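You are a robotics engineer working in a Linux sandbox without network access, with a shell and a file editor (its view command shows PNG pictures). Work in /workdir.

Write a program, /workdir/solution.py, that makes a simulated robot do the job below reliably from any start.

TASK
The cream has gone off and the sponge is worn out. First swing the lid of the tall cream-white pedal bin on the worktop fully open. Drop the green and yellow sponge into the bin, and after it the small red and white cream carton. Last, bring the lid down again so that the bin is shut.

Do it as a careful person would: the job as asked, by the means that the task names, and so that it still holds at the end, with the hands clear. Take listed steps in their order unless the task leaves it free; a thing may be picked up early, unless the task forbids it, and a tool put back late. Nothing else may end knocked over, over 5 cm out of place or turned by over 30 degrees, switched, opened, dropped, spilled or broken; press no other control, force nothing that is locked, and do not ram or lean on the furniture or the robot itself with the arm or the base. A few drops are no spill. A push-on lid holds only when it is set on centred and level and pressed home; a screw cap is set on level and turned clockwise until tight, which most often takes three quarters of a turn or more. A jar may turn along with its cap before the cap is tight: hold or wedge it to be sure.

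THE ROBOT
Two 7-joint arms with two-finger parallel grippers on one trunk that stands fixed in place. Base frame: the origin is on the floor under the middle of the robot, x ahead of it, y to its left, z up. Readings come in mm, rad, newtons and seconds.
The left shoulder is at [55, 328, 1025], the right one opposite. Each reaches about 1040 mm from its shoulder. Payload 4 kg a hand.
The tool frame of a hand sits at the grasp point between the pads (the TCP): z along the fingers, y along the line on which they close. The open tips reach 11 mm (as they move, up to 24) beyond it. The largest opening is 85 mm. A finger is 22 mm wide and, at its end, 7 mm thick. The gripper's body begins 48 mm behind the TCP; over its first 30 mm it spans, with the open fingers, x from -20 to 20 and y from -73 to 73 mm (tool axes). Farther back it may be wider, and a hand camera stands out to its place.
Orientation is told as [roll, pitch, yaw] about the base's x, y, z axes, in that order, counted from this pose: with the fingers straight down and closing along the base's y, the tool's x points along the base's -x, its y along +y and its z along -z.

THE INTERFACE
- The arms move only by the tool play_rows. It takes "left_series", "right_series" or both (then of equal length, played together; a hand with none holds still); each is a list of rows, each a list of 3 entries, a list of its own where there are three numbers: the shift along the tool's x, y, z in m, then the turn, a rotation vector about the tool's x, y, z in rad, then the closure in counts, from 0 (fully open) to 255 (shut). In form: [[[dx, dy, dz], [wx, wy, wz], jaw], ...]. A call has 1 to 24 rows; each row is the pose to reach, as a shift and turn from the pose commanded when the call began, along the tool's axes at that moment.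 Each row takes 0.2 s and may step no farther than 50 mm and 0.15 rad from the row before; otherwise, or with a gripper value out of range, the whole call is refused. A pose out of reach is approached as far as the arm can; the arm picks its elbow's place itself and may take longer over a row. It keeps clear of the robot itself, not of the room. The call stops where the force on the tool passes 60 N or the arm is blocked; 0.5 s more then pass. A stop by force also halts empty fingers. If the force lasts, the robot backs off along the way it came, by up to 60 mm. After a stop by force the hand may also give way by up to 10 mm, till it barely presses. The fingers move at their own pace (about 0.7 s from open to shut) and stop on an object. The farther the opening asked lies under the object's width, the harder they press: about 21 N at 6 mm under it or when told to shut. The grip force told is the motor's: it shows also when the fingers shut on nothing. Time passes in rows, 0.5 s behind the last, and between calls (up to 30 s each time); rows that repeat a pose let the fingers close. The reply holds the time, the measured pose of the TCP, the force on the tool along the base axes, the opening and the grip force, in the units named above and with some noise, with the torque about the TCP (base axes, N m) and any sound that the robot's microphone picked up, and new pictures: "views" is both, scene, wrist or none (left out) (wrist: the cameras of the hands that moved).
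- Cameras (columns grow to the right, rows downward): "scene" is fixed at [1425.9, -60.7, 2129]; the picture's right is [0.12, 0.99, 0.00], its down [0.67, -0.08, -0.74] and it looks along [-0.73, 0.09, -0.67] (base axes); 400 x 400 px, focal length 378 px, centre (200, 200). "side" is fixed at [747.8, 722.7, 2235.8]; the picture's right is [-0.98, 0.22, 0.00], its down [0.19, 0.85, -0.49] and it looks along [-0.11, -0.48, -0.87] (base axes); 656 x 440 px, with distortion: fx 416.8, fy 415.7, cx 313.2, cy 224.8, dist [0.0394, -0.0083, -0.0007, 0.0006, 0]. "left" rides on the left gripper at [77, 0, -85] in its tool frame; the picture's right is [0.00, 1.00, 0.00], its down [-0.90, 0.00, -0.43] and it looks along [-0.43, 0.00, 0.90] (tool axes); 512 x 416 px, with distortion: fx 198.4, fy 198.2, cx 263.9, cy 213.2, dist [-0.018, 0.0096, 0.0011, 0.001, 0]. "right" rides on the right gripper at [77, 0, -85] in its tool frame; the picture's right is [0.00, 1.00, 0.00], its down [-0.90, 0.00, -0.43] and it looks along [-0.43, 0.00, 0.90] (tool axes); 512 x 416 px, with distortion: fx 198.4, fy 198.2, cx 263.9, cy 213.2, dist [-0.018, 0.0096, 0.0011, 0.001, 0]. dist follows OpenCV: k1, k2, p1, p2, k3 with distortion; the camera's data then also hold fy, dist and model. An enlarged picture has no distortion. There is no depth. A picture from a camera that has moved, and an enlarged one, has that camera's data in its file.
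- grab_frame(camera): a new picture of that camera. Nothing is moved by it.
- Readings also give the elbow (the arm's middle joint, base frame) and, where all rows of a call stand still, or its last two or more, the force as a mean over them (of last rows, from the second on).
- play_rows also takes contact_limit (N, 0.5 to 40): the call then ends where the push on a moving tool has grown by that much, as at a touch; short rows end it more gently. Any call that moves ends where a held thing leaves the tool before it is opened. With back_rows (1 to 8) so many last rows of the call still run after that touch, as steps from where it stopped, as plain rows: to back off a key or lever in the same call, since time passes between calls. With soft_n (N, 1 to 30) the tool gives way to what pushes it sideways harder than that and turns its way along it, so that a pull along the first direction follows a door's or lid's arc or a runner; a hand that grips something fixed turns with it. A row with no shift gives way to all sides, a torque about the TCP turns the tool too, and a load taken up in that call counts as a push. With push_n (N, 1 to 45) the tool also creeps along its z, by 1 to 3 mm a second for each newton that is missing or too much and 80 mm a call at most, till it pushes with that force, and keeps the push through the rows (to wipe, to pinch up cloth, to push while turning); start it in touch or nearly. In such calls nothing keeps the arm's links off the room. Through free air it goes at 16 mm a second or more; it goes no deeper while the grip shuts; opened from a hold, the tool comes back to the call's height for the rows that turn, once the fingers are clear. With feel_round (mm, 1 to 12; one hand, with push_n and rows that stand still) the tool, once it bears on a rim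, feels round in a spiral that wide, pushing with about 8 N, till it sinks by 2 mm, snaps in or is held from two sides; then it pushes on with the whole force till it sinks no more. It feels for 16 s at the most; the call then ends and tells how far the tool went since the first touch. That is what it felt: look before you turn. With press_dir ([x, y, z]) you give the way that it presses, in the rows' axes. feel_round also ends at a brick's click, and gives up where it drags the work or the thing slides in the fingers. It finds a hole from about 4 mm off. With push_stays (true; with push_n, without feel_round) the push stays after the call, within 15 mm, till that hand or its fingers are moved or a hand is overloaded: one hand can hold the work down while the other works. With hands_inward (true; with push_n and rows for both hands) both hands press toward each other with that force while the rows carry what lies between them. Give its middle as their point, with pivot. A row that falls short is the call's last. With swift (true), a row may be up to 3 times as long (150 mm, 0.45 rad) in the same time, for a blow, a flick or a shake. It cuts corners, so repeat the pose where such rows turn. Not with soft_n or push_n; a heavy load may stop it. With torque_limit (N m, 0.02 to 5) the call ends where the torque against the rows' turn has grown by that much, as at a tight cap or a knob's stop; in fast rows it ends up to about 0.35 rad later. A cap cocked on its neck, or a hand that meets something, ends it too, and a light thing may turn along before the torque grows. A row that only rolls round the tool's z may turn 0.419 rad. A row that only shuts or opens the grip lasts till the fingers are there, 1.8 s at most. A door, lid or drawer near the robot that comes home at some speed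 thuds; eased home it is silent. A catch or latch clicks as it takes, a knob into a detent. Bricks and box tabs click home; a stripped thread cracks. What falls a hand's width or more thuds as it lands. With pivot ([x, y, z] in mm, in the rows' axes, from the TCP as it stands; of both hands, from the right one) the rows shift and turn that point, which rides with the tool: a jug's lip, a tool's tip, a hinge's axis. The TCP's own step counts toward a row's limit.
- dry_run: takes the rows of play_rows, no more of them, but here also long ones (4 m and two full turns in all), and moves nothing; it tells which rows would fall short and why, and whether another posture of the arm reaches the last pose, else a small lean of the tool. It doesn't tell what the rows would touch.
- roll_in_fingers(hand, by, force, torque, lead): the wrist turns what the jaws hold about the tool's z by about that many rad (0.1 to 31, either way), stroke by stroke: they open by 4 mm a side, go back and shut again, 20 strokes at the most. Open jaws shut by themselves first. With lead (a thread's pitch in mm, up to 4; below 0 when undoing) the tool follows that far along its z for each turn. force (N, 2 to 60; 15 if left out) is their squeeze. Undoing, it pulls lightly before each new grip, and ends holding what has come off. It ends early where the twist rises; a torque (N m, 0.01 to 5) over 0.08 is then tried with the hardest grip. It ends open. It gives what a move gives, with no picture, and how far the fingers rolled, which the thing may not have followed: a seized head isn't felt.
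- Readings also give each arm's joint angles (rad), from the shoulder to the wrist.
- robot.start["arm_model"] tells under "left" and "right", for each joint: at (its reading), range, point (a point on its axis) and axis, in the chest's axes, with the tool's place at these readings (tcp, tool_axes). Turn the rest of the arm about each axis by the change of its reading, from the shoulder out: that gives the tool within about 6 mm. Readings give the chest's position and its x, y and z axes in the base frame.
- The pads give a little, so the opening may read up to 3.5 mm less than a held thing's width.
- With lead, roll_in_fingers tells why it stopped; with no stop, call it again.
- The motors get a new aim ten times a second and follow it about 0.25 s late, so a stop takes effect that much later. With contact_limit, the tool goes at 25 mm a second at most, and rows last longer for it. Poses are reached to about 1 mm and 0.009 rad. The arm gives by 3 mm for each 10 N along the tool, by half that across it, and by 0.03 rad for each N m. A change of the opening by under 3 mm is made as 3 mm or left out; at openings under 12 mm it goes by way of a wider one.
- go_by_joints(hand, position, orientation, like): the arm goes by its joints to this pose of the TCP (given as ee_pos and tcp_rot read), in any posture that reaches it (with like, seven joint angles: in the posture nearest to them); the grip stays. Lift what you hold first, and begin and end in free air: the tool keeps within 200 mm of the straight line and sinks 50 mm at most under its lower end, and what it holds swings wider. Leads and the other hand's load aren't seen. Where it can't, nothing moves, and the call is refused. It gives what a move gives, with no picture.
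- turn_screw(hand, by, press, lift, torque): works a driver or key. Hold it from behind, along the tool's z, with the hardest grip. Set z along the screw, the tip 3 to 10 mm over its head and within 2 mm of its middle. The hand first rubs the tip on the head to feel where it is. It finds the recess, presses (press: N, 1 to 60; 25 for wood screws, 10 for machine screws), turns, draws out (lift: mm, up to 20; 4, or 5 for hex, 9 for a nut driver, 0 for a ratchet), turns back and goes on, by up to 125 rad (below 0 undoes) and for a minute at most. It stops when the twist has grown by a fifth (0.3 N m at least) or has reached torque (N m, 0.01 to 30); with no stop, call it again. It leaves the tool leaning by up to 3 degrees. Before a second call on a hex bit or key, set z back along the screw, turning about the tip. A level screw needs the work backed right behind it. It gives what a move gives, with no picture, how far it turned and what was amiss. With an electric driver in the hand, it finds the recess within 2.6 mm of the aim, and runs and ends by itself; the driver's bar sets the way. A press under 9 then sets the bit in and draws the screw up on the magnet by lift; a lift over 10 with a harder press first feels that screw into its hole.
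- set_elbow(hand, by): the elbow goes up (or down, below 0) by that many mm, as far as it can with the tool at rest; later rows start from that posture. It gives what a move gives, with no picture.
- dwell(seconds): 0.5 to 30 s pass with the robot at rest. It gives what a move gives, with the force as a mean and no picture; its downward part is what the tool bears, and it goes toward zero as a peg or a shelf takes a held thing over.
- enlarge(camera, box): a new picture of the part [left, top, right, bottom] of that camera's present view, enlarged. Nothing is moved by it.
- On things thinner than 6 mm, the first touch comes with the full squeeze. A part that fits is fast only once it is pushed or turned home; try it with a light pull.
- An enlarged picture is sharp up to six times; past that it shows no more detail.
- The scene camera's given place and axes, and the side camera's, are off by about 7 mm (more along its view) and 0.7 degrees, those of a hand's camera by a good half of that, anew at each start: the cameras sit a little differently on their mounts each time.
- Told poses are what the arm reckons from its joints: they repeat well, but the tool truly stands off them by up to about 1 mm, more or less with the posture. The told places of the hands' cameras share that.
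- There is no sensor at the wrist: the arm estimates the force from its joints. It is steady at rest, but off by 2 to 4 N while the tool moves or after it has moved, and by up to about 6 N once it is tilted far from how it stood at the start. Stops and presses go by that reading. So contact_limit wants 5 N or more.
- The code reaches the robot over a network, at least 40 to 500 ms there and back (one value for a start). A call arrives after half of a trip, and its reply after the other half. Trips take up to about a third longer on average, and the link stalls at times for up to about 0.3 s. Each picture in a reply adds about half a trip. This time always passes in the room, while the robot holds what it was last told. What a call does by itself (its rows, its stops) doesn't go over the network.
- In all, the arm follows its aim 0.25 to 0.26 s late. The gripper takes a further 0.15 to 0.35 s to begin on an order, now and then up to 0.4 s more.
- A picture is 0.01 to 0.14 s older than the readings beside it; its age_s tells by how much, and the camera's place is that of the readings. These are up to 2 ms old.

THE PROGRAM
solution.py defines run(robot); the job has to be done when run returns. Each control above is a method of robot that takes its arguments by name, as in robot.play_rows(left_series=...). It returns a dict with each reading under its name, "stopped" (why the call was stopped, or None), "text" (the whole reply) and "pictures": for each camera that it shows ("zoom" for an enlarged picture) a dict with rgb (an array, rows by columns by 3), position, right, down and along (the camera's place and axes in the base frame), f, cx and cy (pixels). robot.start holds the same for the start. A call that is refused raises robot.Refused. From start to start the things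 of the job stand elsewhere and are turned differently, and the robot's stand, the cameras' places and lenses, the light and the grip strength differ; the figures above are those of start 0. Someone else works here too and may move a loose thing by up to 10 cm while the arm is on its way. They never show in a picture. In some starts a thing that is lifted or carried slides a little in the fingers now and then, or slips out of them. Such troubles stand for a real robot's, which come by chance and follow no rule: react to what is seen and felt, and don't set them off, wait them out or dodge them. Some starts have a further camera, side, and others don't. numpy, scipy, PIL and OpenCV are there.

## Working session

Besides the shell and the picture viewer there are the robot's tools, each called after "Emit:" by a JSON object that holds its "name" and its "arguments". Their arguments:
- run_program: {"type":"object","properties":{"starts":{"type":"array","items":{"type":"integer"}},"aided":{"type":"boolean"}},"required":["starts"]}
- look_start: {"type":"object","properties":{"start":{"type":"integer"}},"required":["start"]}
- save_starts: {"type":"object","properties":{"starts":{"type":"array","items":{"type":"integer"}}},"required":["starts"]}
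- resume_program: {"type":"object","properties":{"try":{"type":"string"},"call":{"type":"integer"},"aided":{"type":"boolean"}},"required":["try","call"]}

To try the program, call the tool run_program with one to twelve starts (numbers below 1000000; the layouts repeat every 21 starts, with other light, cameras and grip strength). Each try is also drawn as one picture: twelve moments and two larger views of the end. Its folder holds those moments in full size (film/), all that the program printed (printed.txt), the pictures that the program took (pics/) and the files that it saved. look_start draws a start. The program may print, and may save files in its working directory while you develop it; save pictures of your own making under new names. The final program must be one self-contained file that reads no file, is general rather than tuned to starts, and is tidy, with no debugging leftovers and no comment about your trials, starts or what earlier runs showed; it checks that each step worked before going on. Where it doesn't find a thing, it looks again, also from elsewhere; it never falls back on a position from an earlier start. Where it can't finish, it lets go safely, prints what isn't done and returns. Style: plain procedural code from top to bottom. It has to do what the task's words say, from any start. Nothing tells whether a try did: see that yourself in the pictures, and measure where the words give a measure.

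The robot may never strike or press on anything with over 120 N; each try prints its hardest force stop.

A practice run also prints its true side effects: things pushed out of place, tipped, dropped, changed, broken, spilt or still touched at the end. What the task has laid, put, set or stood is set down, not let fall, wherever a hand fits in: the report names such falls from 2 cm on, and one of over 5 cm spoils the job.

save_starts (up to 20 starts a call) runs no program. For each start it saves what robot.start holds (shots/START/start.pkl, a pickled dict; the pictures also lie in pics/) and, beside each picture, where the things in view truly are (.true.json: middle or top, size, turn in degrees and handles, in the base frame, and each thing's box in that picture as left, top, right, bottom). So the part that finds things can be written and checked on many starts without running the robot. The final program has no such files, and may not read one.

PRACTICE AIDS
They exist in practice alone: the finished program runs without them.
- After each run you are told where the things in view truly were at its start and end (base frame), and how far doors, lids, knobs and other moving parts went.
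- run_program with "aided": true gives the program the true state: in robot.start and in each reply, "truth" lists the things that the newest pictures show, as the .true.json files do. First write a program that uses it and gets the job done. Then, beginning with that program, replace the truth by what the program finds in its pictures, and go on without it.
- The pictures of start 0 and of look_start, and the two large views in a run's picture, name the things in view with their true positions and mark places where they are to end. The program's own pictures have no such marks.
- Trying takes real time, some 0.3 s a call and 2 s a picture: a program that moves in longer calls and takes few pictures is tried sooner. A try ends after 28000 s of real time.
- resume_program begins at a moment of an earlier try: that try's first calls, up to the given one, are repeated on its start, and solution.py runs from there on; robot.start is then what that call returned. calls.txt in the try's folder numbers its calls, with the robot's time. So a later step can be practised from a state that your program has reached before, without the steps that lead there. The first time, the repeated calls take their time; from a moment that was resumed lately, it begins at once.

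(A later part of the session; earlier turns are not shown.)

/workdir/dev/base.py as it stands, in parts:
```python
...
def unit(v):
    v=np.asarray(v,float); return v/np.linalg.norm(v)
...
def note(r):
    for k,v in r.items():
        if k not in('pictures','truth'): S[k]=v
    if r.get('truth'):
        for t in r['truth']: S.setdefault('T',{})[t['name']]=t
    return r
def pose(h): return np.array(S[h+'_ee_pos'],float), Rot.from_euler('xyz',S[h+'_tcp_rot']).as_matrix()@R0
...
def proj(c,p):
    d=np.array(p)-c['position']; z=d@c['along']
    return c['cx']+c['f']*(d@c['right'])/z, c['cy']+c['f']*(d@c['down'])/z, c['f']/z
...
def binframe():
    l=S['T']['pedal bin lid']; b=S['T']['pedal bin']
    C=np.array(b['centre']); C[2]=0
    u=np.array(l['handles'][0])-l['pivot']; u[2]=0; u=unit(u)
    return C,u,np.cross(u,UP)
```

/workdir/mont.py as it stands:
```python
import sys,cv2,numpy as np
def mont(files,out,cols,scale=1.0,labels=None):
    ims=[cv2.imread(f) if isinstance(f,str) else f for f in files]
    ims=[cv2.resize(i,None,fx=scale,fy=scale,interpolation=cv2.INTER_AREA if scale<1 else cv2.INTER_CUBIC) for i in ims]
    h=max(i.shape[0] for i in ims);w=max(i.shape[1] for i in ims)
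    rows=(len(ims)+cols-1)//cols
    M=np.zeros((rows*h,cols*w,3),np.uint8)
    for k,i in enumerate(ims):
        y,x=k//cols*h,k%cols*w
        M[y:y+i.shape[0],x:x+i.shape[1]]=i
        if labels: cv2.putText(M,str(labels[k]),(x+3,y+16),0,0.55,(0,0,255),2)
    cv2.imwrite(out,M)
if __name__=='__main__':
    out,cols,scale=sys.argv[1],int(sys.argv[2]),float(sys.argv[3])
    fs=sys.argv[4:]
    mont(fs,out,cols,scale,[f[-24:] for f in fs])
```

```bash
cd /workdir; cut -c1-330 runs/004_start1/printed.txt | head -30; ls runs/004_start1 runs/004_start1/pics | tr '\n' ' '; python3 mont.py /tmp/a.png 3 1 runs/004_start1/pics/*zoom*.png
```

```text
   >> ["right joints allow a turn about the tool's z of: [0.0, -6.109]"]
 t 2.2 p [ 333.8 -335.8 1279.6] z [ 0.002  0.    -1.   ] x [-1.     0.    -0.002] q [-1.812, -0.084, -1.569, 1.086, -0.094, 2.051, -2.943] F [3.1, 0.1, 0.2] w 85.1 0.1 None
   >> ["right joints allow a turn about the tool's z of: [0.524, -6.283]"]
 t 4.3 p [ 400.1 -249.9 1329.4] z [ 0.499  0.001 -0.867] x [-0.867 -0.002 -0.499] q [-1.248, -0.384, -0.775, 1.19, -0.487, 1.703, -2.89] F [1.5, -1.7, 1.3] w 85.1 0.1 None
   >> ['right hand out of reach, approached as far as the arm can: row 4 (row 4: joint 6, 7 at its end (1 is at the shoulder); short by 30.0 mm and 0.035 rad)', "right joints allow a turn about the tool's z of: [0.0, -6.283]"]
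 t 6.3 p [ 492.1 -176.9 1342.2] z [ 0.375  0.003 -0.927] x [-0.927  0.    -0.375] q [-2.189, -0.487, -1.433, 0.616, -0.845, 2.049, -3.058] F [2.3, 1.0, 2.8] w 85.1 0.0 None
   >> ['right hand out of reach, approached as far as the arm can: row 2 (row 2: joint 6, 7 at its end (1 is at the shoulder); short by 27.0 mm and 0.035 rad)', "right joints allow a turn about the tool's z of: [0.0, -6.283]"]
 t 9.0 p [ 468.5 -164.8 1337.1] z [ 0.362  0.001 -0.932] x [-0.932  0.    -0.362] q [-2.054, -0.482, -1.368, 0.689, -0.792, 2.04, -3.061] F [2.1, -0.2, -1.1] w 85.1 0.0 None
   >> ["right hand out of reach, approached as far as the arm can: row 5 (row 5: the arm would meet the robot's body; short by 8.0 mm and 0.105 rad)", "right joints allow a turn about the tool's z of: [0.349, 0.0]"]
 t 10.9 p [ 458.  -144.9 1313.3] z [ 0.721  0.006 -0.693] x [-0.693 -0.002 -0.721] q [-1.375, -0.714, -0.744, 1.396, -0.871, 1.461, -2.836] F [3.7, 2.0, 1.2] w 85.1 0.1 None
   >> ["right joints allow a turn about the tool's z of: [1.222, -0.175]"]
   >> ["right joints allow a turn about the tool's z of: [1.745, -3.665]"]
   >> ["right joints allow a turn about the tool's z of: [3.665, -2.443]"]
 t 19.1 p [ 463.4 -215.1 1250.4] z [0.704 0.71  0.005] x [ 0.71  -0.704 -0.007] q [-1.902, -0.188, -1.169, 2.295, -1.738, 1.648, 0.634] F [2.7, 1.0, -0.6] w 85.1 0.1 None
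{'stopped': None, 'text': 'right hand would fall short: row 2 (row 2: joint 4 at its end (1 is at the shoulder); short by 288.0 mm and 0.0 rad; no clear posture reaches the last pose from here)', 'right hand would fall short': 'row 2 (row 2: joint 4 at its end (1 is at the shoulder); short by 288.0 mm and 0.0 rad; no clear postu
   >> ["right joints allow a turn about the tool's z of: [4.712, -2.793]"]
   >> ["right joints allow a turn about the tool's z of: [4.189, -3.142]"]
   >> ["right joints allow a turn about the tool's z of: [4.014, -3.316]"]
 t 25.7 p [ 464.1 -216.2 1210.8] z [0.693 0.689 0.21 ] x [ 0.147  0.15  -0.978] q [-1.403, 0.522, -1.225, 2.496, -1.998, 1.148, -0.162] F [3.1, 1.8, 0.4] w 85.1 0.1 None
 t 34.8 p [ 399.9 -334.9 1250.5] z [-0.002  0.002 -1.   ] x [-1.    -0.004  0.002] q [-2.288, -0.365, -1.578, 1.047, -0.415, 2.058, -2.63] F [1.5, -0.5, 0.0] w 85.1 0.1 None
t: 34.8
left_ee_pos: [373.4, 334.8, 1129.3]
left_tcp_rot: [-0.001, 0.0, 0.0]
left_contact_force: [-0.9, 0.0, -0.9]
left_ft_torque: [0.05, -0.31, -0.09]
left_gripper_width: 85.1
left_gripper_force: 0.1
left_joint angles: [-1.861, -0.257, -1.456, 1.567, -0.257, 1.604, -2.74]
left_elbow: [82.1, 219.0, 1429.9]
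right_ee_pos: [399.9, -334.9, 1250.5]
runs/004_start1: calls.txt film film.png log1.json pics printed.txt solution.py  runs/004_start1/pics: 000_left.json 000_left.png 000_right.json 000_right.png 000_scene.json 000_scene.png 000_side.json 000_side.png 005_right.json 005_right.png 006_zoom.json 006_zoom.png 007_zoom.json 007_zoom.png 010_right.json 010_right.png 011_zoom.json 011_zoom.png 017_right.json 017_right.png 018_zoom.json 018_zoom.png 024_right.json 024_right.png 025_zoom.json 025_zoom.png 
```

View /tmp/a.png

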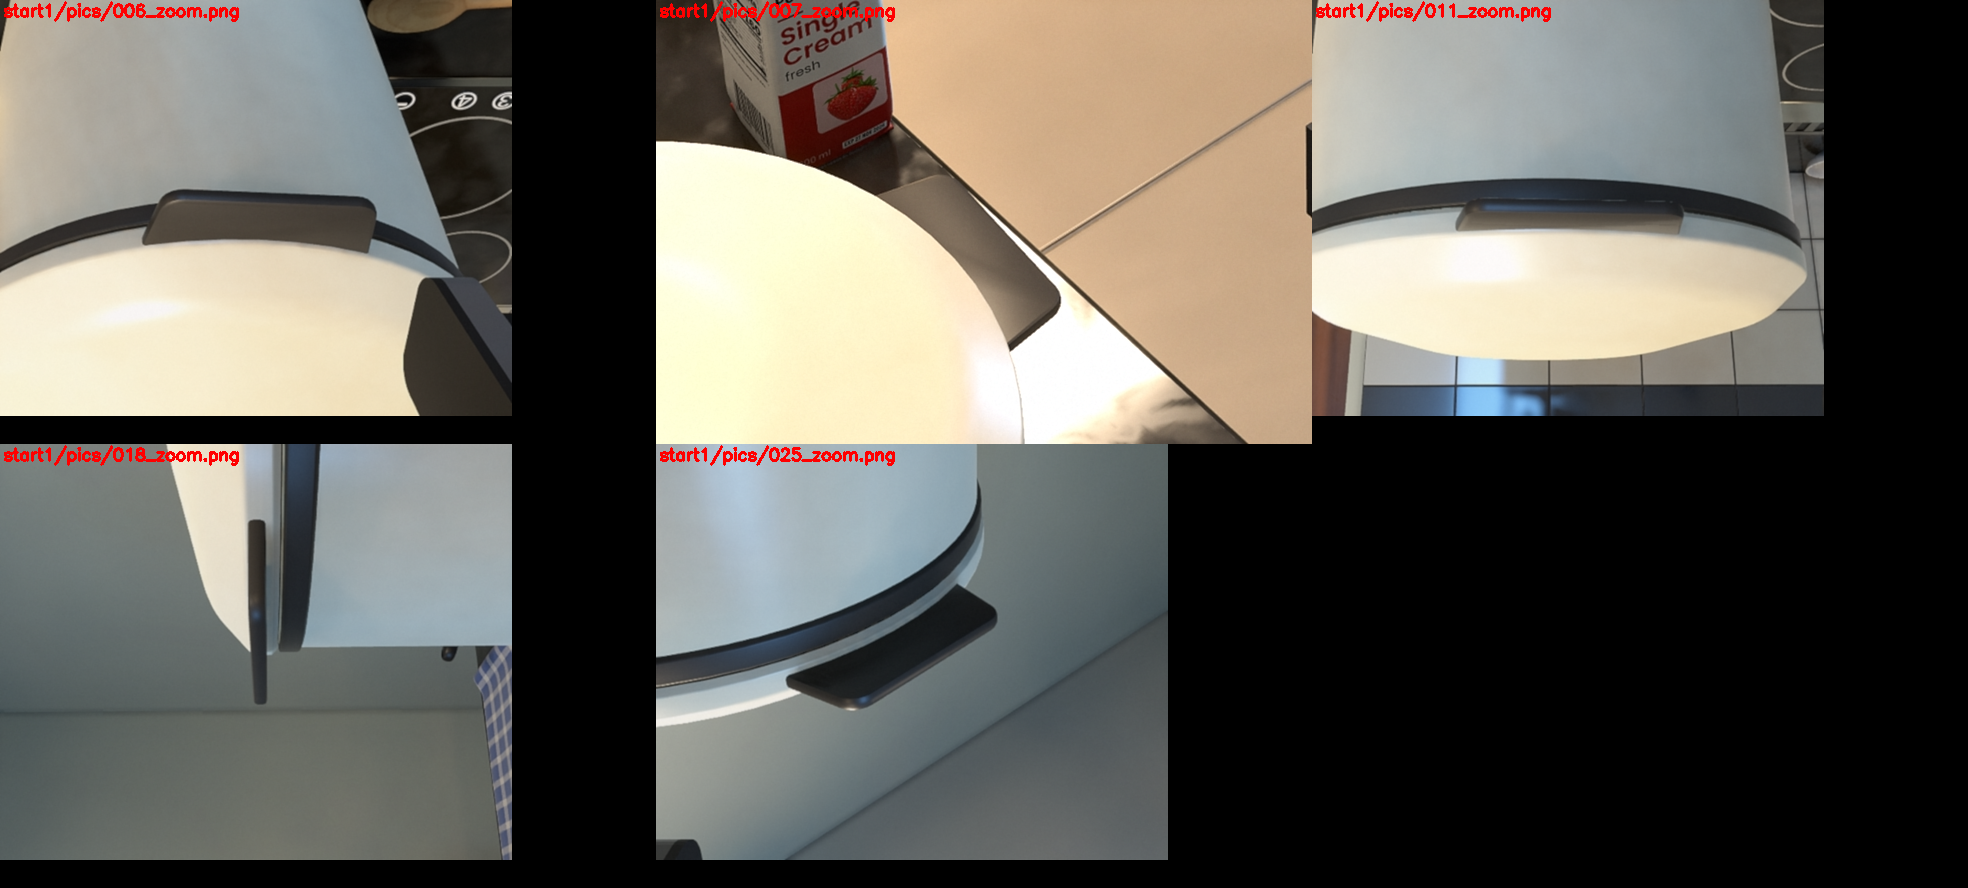

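```bash
cd /workdir/dev; cat > off.py <<'E'
import json,pickle,glob,os
import numpy as np, cv2
def loadpic(f):
    c=json.load(open(f[:-4]+'.json'))
    c={k:(np.array(v) if isinstance(v,list) else v) for k,v in c.items()}
    c['rgb']=cv2.imread(f)[:,:,::-1].copy(); return c
def truth(s):
    T={}
    for f in glob.glob(f'/workdir/shots/{s}/pics/*.true.json'):
        for t in json.load(open(f))['things']: T[t['name']]=t
    return T
def start(s): return pickle.load(open(f'/workdir/shots/{s}/start.pkl','rb'))
def true_bin(s):
    T=truth(s%21); l=T['pedal bin lid']; C=np.array(T['pedal bin']['centre']); C[2]=0
    u=np.array(l['handles'][0])-l['pivot']; u[2]=0; u/=np.linalg.norm(u)
    return C,u,np.cross(u,[0,0,1.])
def rect(c,C,u,a,z,ur,ar,s=4):
    U,A=np.meshgrid(np.arange(ur[0],ur[1],1/s),np.arange(ar[0],ar[1],1/s),indexing='ij')
    P=C+U[...,None]*u+A[...,None]*a+[0,0,z]
    d=P-c['position']; zz=d@c['along']
    x=c['cx']+c['f']*(d@c['right'])/zz; y=c['cy']+c.get('fy',c['f'])*(d@c['down'])/zz
    im=cv2.remap(c['rgb'][:,:,::-1].copy(),x.astype('f4'),y.astype('f4'),cv2.INTER_LINEAR)
    for k in range(ur[0],ur[1],10):
        yy=int((k-ur[0])*s); cv2.line(im,(0,yy),(im.shape[1],yy),(0,255,0),1); cv2.putText(im,str(k),(0,yy-2),0,.4,(0,0,255))
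    for k in range(ar[0],ar[1],10):
        xx=int((k-ar[0])*s); cv2.line(im,(xx,0),(xx,im.shape[0]),(0,255,0),1); cv2.putText(im,str(k),(xx+2,12),0,.4,(0,0,255))
    return im
E
python3 - <<'E'
from off import *
import sys; sys.path.append('..')
from mont import mont
C,u,a=true_bin(1)
ims=[rect(loadpic(f'../runs/004_start1/pics/{n}_zoom.png'),C,u,a,z,(100,170),(-60,60),5) for n,z in (('006',1253.5),('011',1253.5),('025',1248.5))]
c=loadpic('../runs/004_start1/pics/018_zoom.png')
print(c['position'],c['f'])
# heights in the edge-on view, at the tab's near corner
P=C+149*u+35*a
for nm,px,Q in (('tab top',248,C+125*u-35*a),('tab bot',266,C+125*u-35*a)):
    pass
for sgn in (1,-1):
  for uu in (120,149):
    for z in (1248.5,1253.5):
        d=C+uu*u+sgn*35*a+[0,0,z]-c['position']; zz=d@c['along']
        print(sgn,uu,z,round(c['cx']+c['f']*(d@c['right'])/zz),round(c['cy']+c['f']*(d@c['down'])/zz), 'px/mm',round(c['f']/zz,2))
mont(ims,'/tmp/a.png',3)
E
```

```text
[ 458.2 -329.2 1248.4] 649.7
1 120 1248.5 265 214 px/mm 2.51
1 120 1253.5 253 214 px/mm 2.51
1 149 1248.5 266 282 px/mm 2.59
1 149 1253.5 253 282 px/mm 2.59
-1 120 1248.5 264 105 px/mm 3.39
-1 120 1253.5 247 105 px/mm 3.39
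-1 149 1248.5 265 194 px/mm 3.54
-1 149 1253.5 247 194 px/mm 3.53
```

View /tmp/a.png

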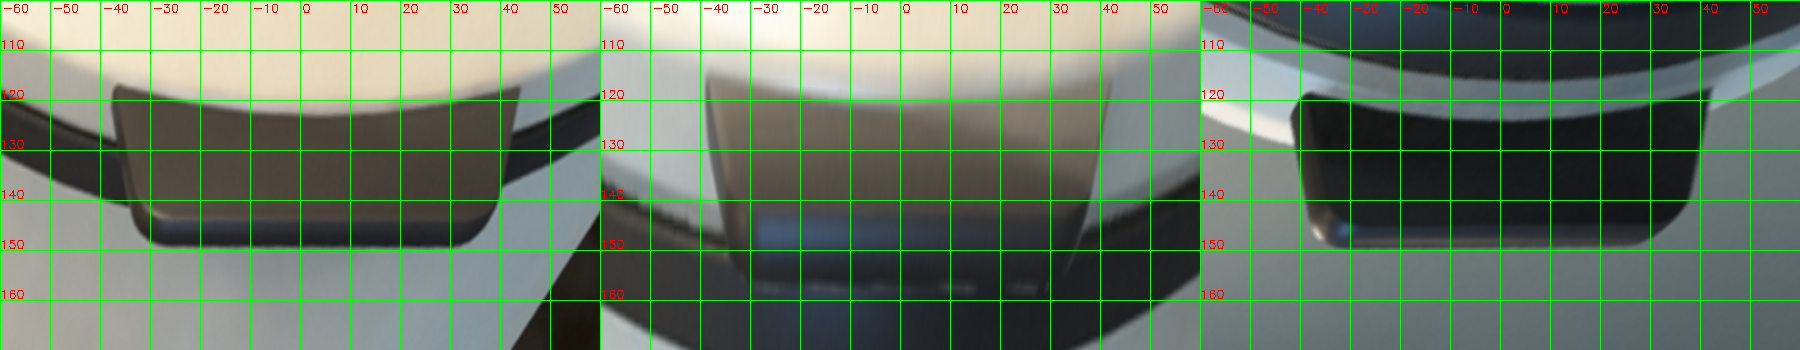

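```bash
cd /workdir/dev; cat > kin.py <<'E'
ARM={}
def load_arms(start):
    chest,axes=np.array(start['chest position']),np.array(start['chest axes']).T
    for hand,m in start['arm_model'].items():
        tool=Rot.from_matrix(axes@np.array(m['tool_axes']).T).as_matrix()
        ax=np.array([axes@unit(a) for a in m['axis']])
        K=np.array([np.cross(np.eye(3),a) for a in ax])
        ARM[hand]=dict(at=np.array(m['at']),lo=np.array(m['range'])[:,0],hi=np.array(m['range'])[:,1],
            point=np.array(m['point'])@axes.T+chest,axis=ax,K=K,K2=K@K,tcp=axes@m['tcp']+chest,tool=tool)
def fk(hand,q):
    m=ARM[hand]; q=np.atleast_2d(q); d=q-m['at']
    turns=np.eye(3)+np.sin(d)[...,None,None]*m['K']+(1-np.cos(d))[...,None,None]*m['K2']
    R=np.tile(np.eye(3),(len(q),1,1)); p=np.tile(m['point'][0],(len(q),1))
    pts,axs=[],[]
    links=np.diff(np.vstack([m['point'],m['tcp']]),axis=0)
    for j in range(7):
        pts.append(p); axs.append(R@m['axis'][j])
        R=R@turns[:,j]
        p=p+R@links[j]
    return p,R@m['tool'],np.stack(pts,1),np.stack(axs,1)
def jac(p,pts,axs):
    return np.concatenate([np.cross(axs,p[:,None]-pts)/1000,axs],2).transpose(0,2,1)
E
cat > t1.py <<'E'
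exec(open('base.py').read()); exec(open('kin.py').read())
from off import *
import sys
st=start(1); load_arms(st)
for e in json.load(open(sys.argv[1])):
    h=e['h']; q=np.array(e['q0']); q1=np.array(e['q1'])
    p,R,pts,axs=fk(h,q1)
    P,RR=np.array(e['pts'][-1][0]),np.array(e['pts'][-1][1])
    err=p[0]-P
    for P,RR in e['pts']:
        for it in range(10):
            p,R,pts,axs=fk(h,q)
            d=np.r_[(np.array(P)-p[0])/1000,Rot.from_matrix(np.array(RR)@R[0].T).as_rotvec()]
            dq=np.linalg.pinv(jac(p,pts,axs)[0])@d
            q=q+dq*min(1,0.1/np.abs(dq).max())
    p,R,pts,axs=fk(h,q1); N=np.linalg.svd(jac(p,pts,axs)[0])[2][-1]
    print(len(e['pts']),'fk err',err.round(1),'q1',q1.round(2),'minnorm-q1',(q-q1).round(2))
E
python3 t1.py ../runs/004_start1/log1.json; cat ../runs/004_start1/calls.txt | tail -4
```

```text
4 fk err [ 0.1 -0.2  0.4] q1 [-1.81 -0.08 -1.57  1.09 -0.09  2.05 -2.94] minnorm-q1 [-0.1  -0.19  0.29  0.   -0.21  0.06  0.29]
5 fk err [ 0.6  0.1 -0.2] q1 [-1.25 -0.38 -0.78  1.19 -0.49  1.7  -2.89] minnorm-q1 [ 0.01  0.    0.   -0.    0.    0.   -0.01]
5 fk err [-51.  -42.3  -8.7] q1 [-2.19 -0.49 -1.43  0.62 -0.84  2.05 -3.06] minnorm-q1 [-0.61 -0.09 -0.56 -0.71 -0.23  0.25 -0.42]
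3 fk err [ 45.6 -29.9   6. ] q1 [-2.05 -0.48 -1.37  0.69 -0.79  2.04 -3.06] minnorm-q1 [ 0.14 -0.    0.04  0.02  0.04  0.07 -0.07]
6 fk err [ 4.8 -8.7 12. ] q1 [-1.38 -0.71 -0.74  1.4  -0.87  1.46 -2.84] minnorm-q1 [ 0.23 -0.1   0.06  0.28 -0.01 -0.36  0.02]
6 fk err [ 0.5 -0.1  0.3] q1 [-1.51 -1.   -0.44  1.94 -1.45  1.44 -1.72] minnorm-q1 [ 0.54  0.26 -0.17 -0.    0.36 -0.62 -0.2 ]
6 fk err [-0.4 -0.7 -0.3] q1 [-1.56 -0.79 -0.55  2.32 -1.84  1.57 -0.52] minnorm-q1 [ 0.03  0.02 -0.01  0.   -0.   -0.03  0.01]
6 fk err [-0.   0.5  0. ] q1 [-1.9  -0.19 -1.17  2.3  -1.74  1.65  0.63] minnorm-q1 [-0.04 -0.04  0.01 -0.   -0.    0.05 -0.02]
6 fk err [0.3 0.6 0. ] q1 [-1.66  0.24 -1.28  2.36 -1.77  1.24  0.27] minnorm-q1 [-0.03  0.03 -0.05  0.   -0.   -0.04  0.01]
6 fk err [-0.4  0.4  0.2] q1 [-1.46  0.46 -1.24  2.46 -1.92  1.15 -0.06] minnorm-q1 [ 0.    0.01 -0.    0.   -0.   -0.    0.01]
2 fk err [ 0.9 -0.3 -0.1] q1 [-1.4   0.52 -1.23  2.5  -2.    1.15 -0.16] minnorm-q1 [-0.01  0.   -0.01  0.    0.   -0.01 -0.  ]
19 25.7 s play_rows
20 26.0 s grab_frame
21 26.5 s enlarge
22 34.8 s go_by_joints
```

View /workdir/runs/004_start1/film.png

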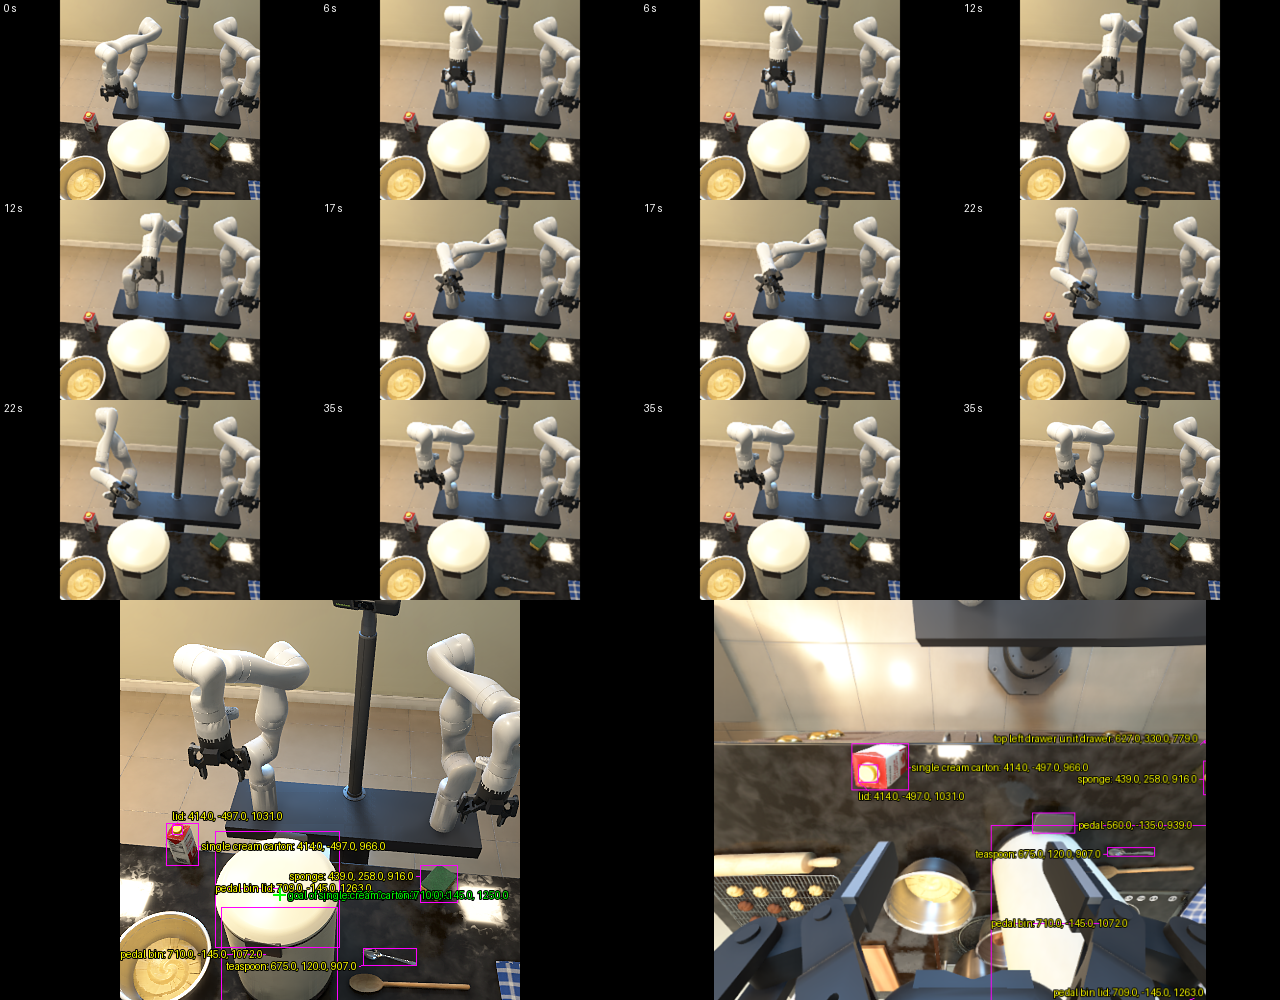

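```bash
cd /workdir/dev; python3 - <<'E'
exec(open('base.py').read())
from off import *
import sys; sys.path.append('..')
from mont import mont
def ray(c,u,v): return unit(c['along']+c['right']*(u-c['cx'])/c['f']+c['down']*(v-c['cy'])/c['f'])
def tri(obs):
    A=np.zeros((3,3));b=np.zeros(3)
    for c,u,v in obs:
        d=ray(c,u,v);M=np.eye(3)-np.outer(d,d);A+=M;b+=M@c['position']
    return np.linalg.solve(A,b)
p=start(0)['pictures']
print('head',tri([(p['scene'],171,59),(p['side'],565,48)]),'mast top',tri([(p['scene'],171,77),(p['side'],553,77)]))
d=ray(p['scene'],176,209); print('mast foot',p['scene']['position']+d*(740-p['scene']['position'][2])/d[2])
for u,v in((85,247),(270,233),(266,205),(88,210)):
    d=ray(p['scene'],u,v); print('plate',p['scene']['position']+d*(740-p['scene']['position'][2])/d[2])
ims=[]
for s in range(0,40,3):
    st=start(s); note(st)
    out=[]
    for h in('left','right'):
        c=st['pictures'][h]; P,R=pose(h)
        out.append((R.T@(c['position']-P)).round(1).tolist()+(R.T@c['along']).round(2).tolist()+[c['f'],c['rgb'].shape])
    print(s,out[0],out[1][:3], st['pictures']['scene']['f'],st['pictures']['scene']['rgb'].shape,st['pictures']['side']['f'])
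    ims.append(st['pictures']['left']['rgb'][:,:,::-1].copy())
mont(ims[:12],'/tmp/a.png',4,0.9,list(range(0,40,3)))
E
```

```text
head [ -46.492    0.299 1548.054] mast top [ -65.717   -0.678 1460.763]
mast foot [-32.526 -11.691 740.   ]
plate [ 178.379 -465.36   740.   ]
plate [196.881 440.456 740.   ]
plate [ -5.061 471.548 740.   ]
plate [ -81.321 -475.858  740.   ]
0 [76.7, 0.3, -85.2, -0.43, -0.0, 0.9, 198.4, (416, 512, 3)] [76.9, 0.4, -84.0] 377.7 (400, 400, 3) 416.8
3 [76.8, -0.1, -84.9, -0.43, 0.0, 0.9, 198.4, (416, 512, 3)] [76.8, -0.3, -83.8] 352.5 (400, 400, 3) 499.6
6 [76.9, -0.3, -84.7, -0.43, -0.0, 0.9, 198.4, (416, 512, 3)] [77.3, 0.0, -83.7] 389.8 (400, 400, 3) 376.9
9 [76.9, -0.1, -85.1, -0.43, -0.0, 0.9, 198.4, (416, 512, 3)] [77.3, -0.8, -84.1] 394.8 (400, 400, 3) 524.9
12 [77.2, 0.1, -85.3, -0.43, 0.0, 0.9, 198.4, (416, 512, 3)] [77.1, 0.4, -83.8] 435.1 (400, 400, 3) 543.2
15 [77.0, -0.3, -85.1, -0.43, 0.0, 0.9, 198.4, (416, 512, 3)] [76.8, -0.6, -83.9] 371.9 (400, 400, 3) 610.9
18 [77.1, 0.2, -85.1, -0.43, -0.0, 0.9, 198.4, (416, 512, 3)] [77.3, 0.4, -83.6] 379.2 (400, 400, 3) 602.4
21 [77.0, 0.0, -84.9, -0.43, -0.0, 0.9, 198.4, (416, 512, 3)] [76.8, -0.3, -83.5] 389.6 (400, 400, 3) 389.7
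24 [76.6, 0.2, -85.1, -0.43, 0.0, 0.9, 198.4, (416, 512, 3)] [77.3, 0.1, -84.0] 437.8 (400, 400, 3) 436.3
27 [77.0, -0.2, -85.2, -0.43, -0.0, 0.9, 198.4, (416, 512, 3)] [76.9, -0.1, -84.0] 475.7 (400, 400, 3) 420.3
30 [76.9, 0.3, -84.9, -0.43, -0.0, 0.9, 198.4, (416, 512, 3)] [77.0, -0.3, -83.9] 404.6 (400, 400, 3) 400.6
33 [76.6, -0.1, -85.2, -0.43, 0.0, 0.9, 198.4, (416, 512, 3)] [76.5, 0.4, -84.1] 340.1 (400, 400, 3) 515.8
36 [76.7, 0.3, -85.0, -0.43, -0.0, 0.9, 198.4, (416, 512, 3)] [76.6, -0.3, -83.6] 386.9 (400, 400, 3) 595.0
39 [77.1, -0.0, -85.2, -0.43, 0.0, 0.9, 198.4, (416, 512, 3)] [77.1, 0.3, -83.8] 317.9 (400, 400, 3) 558.1
```

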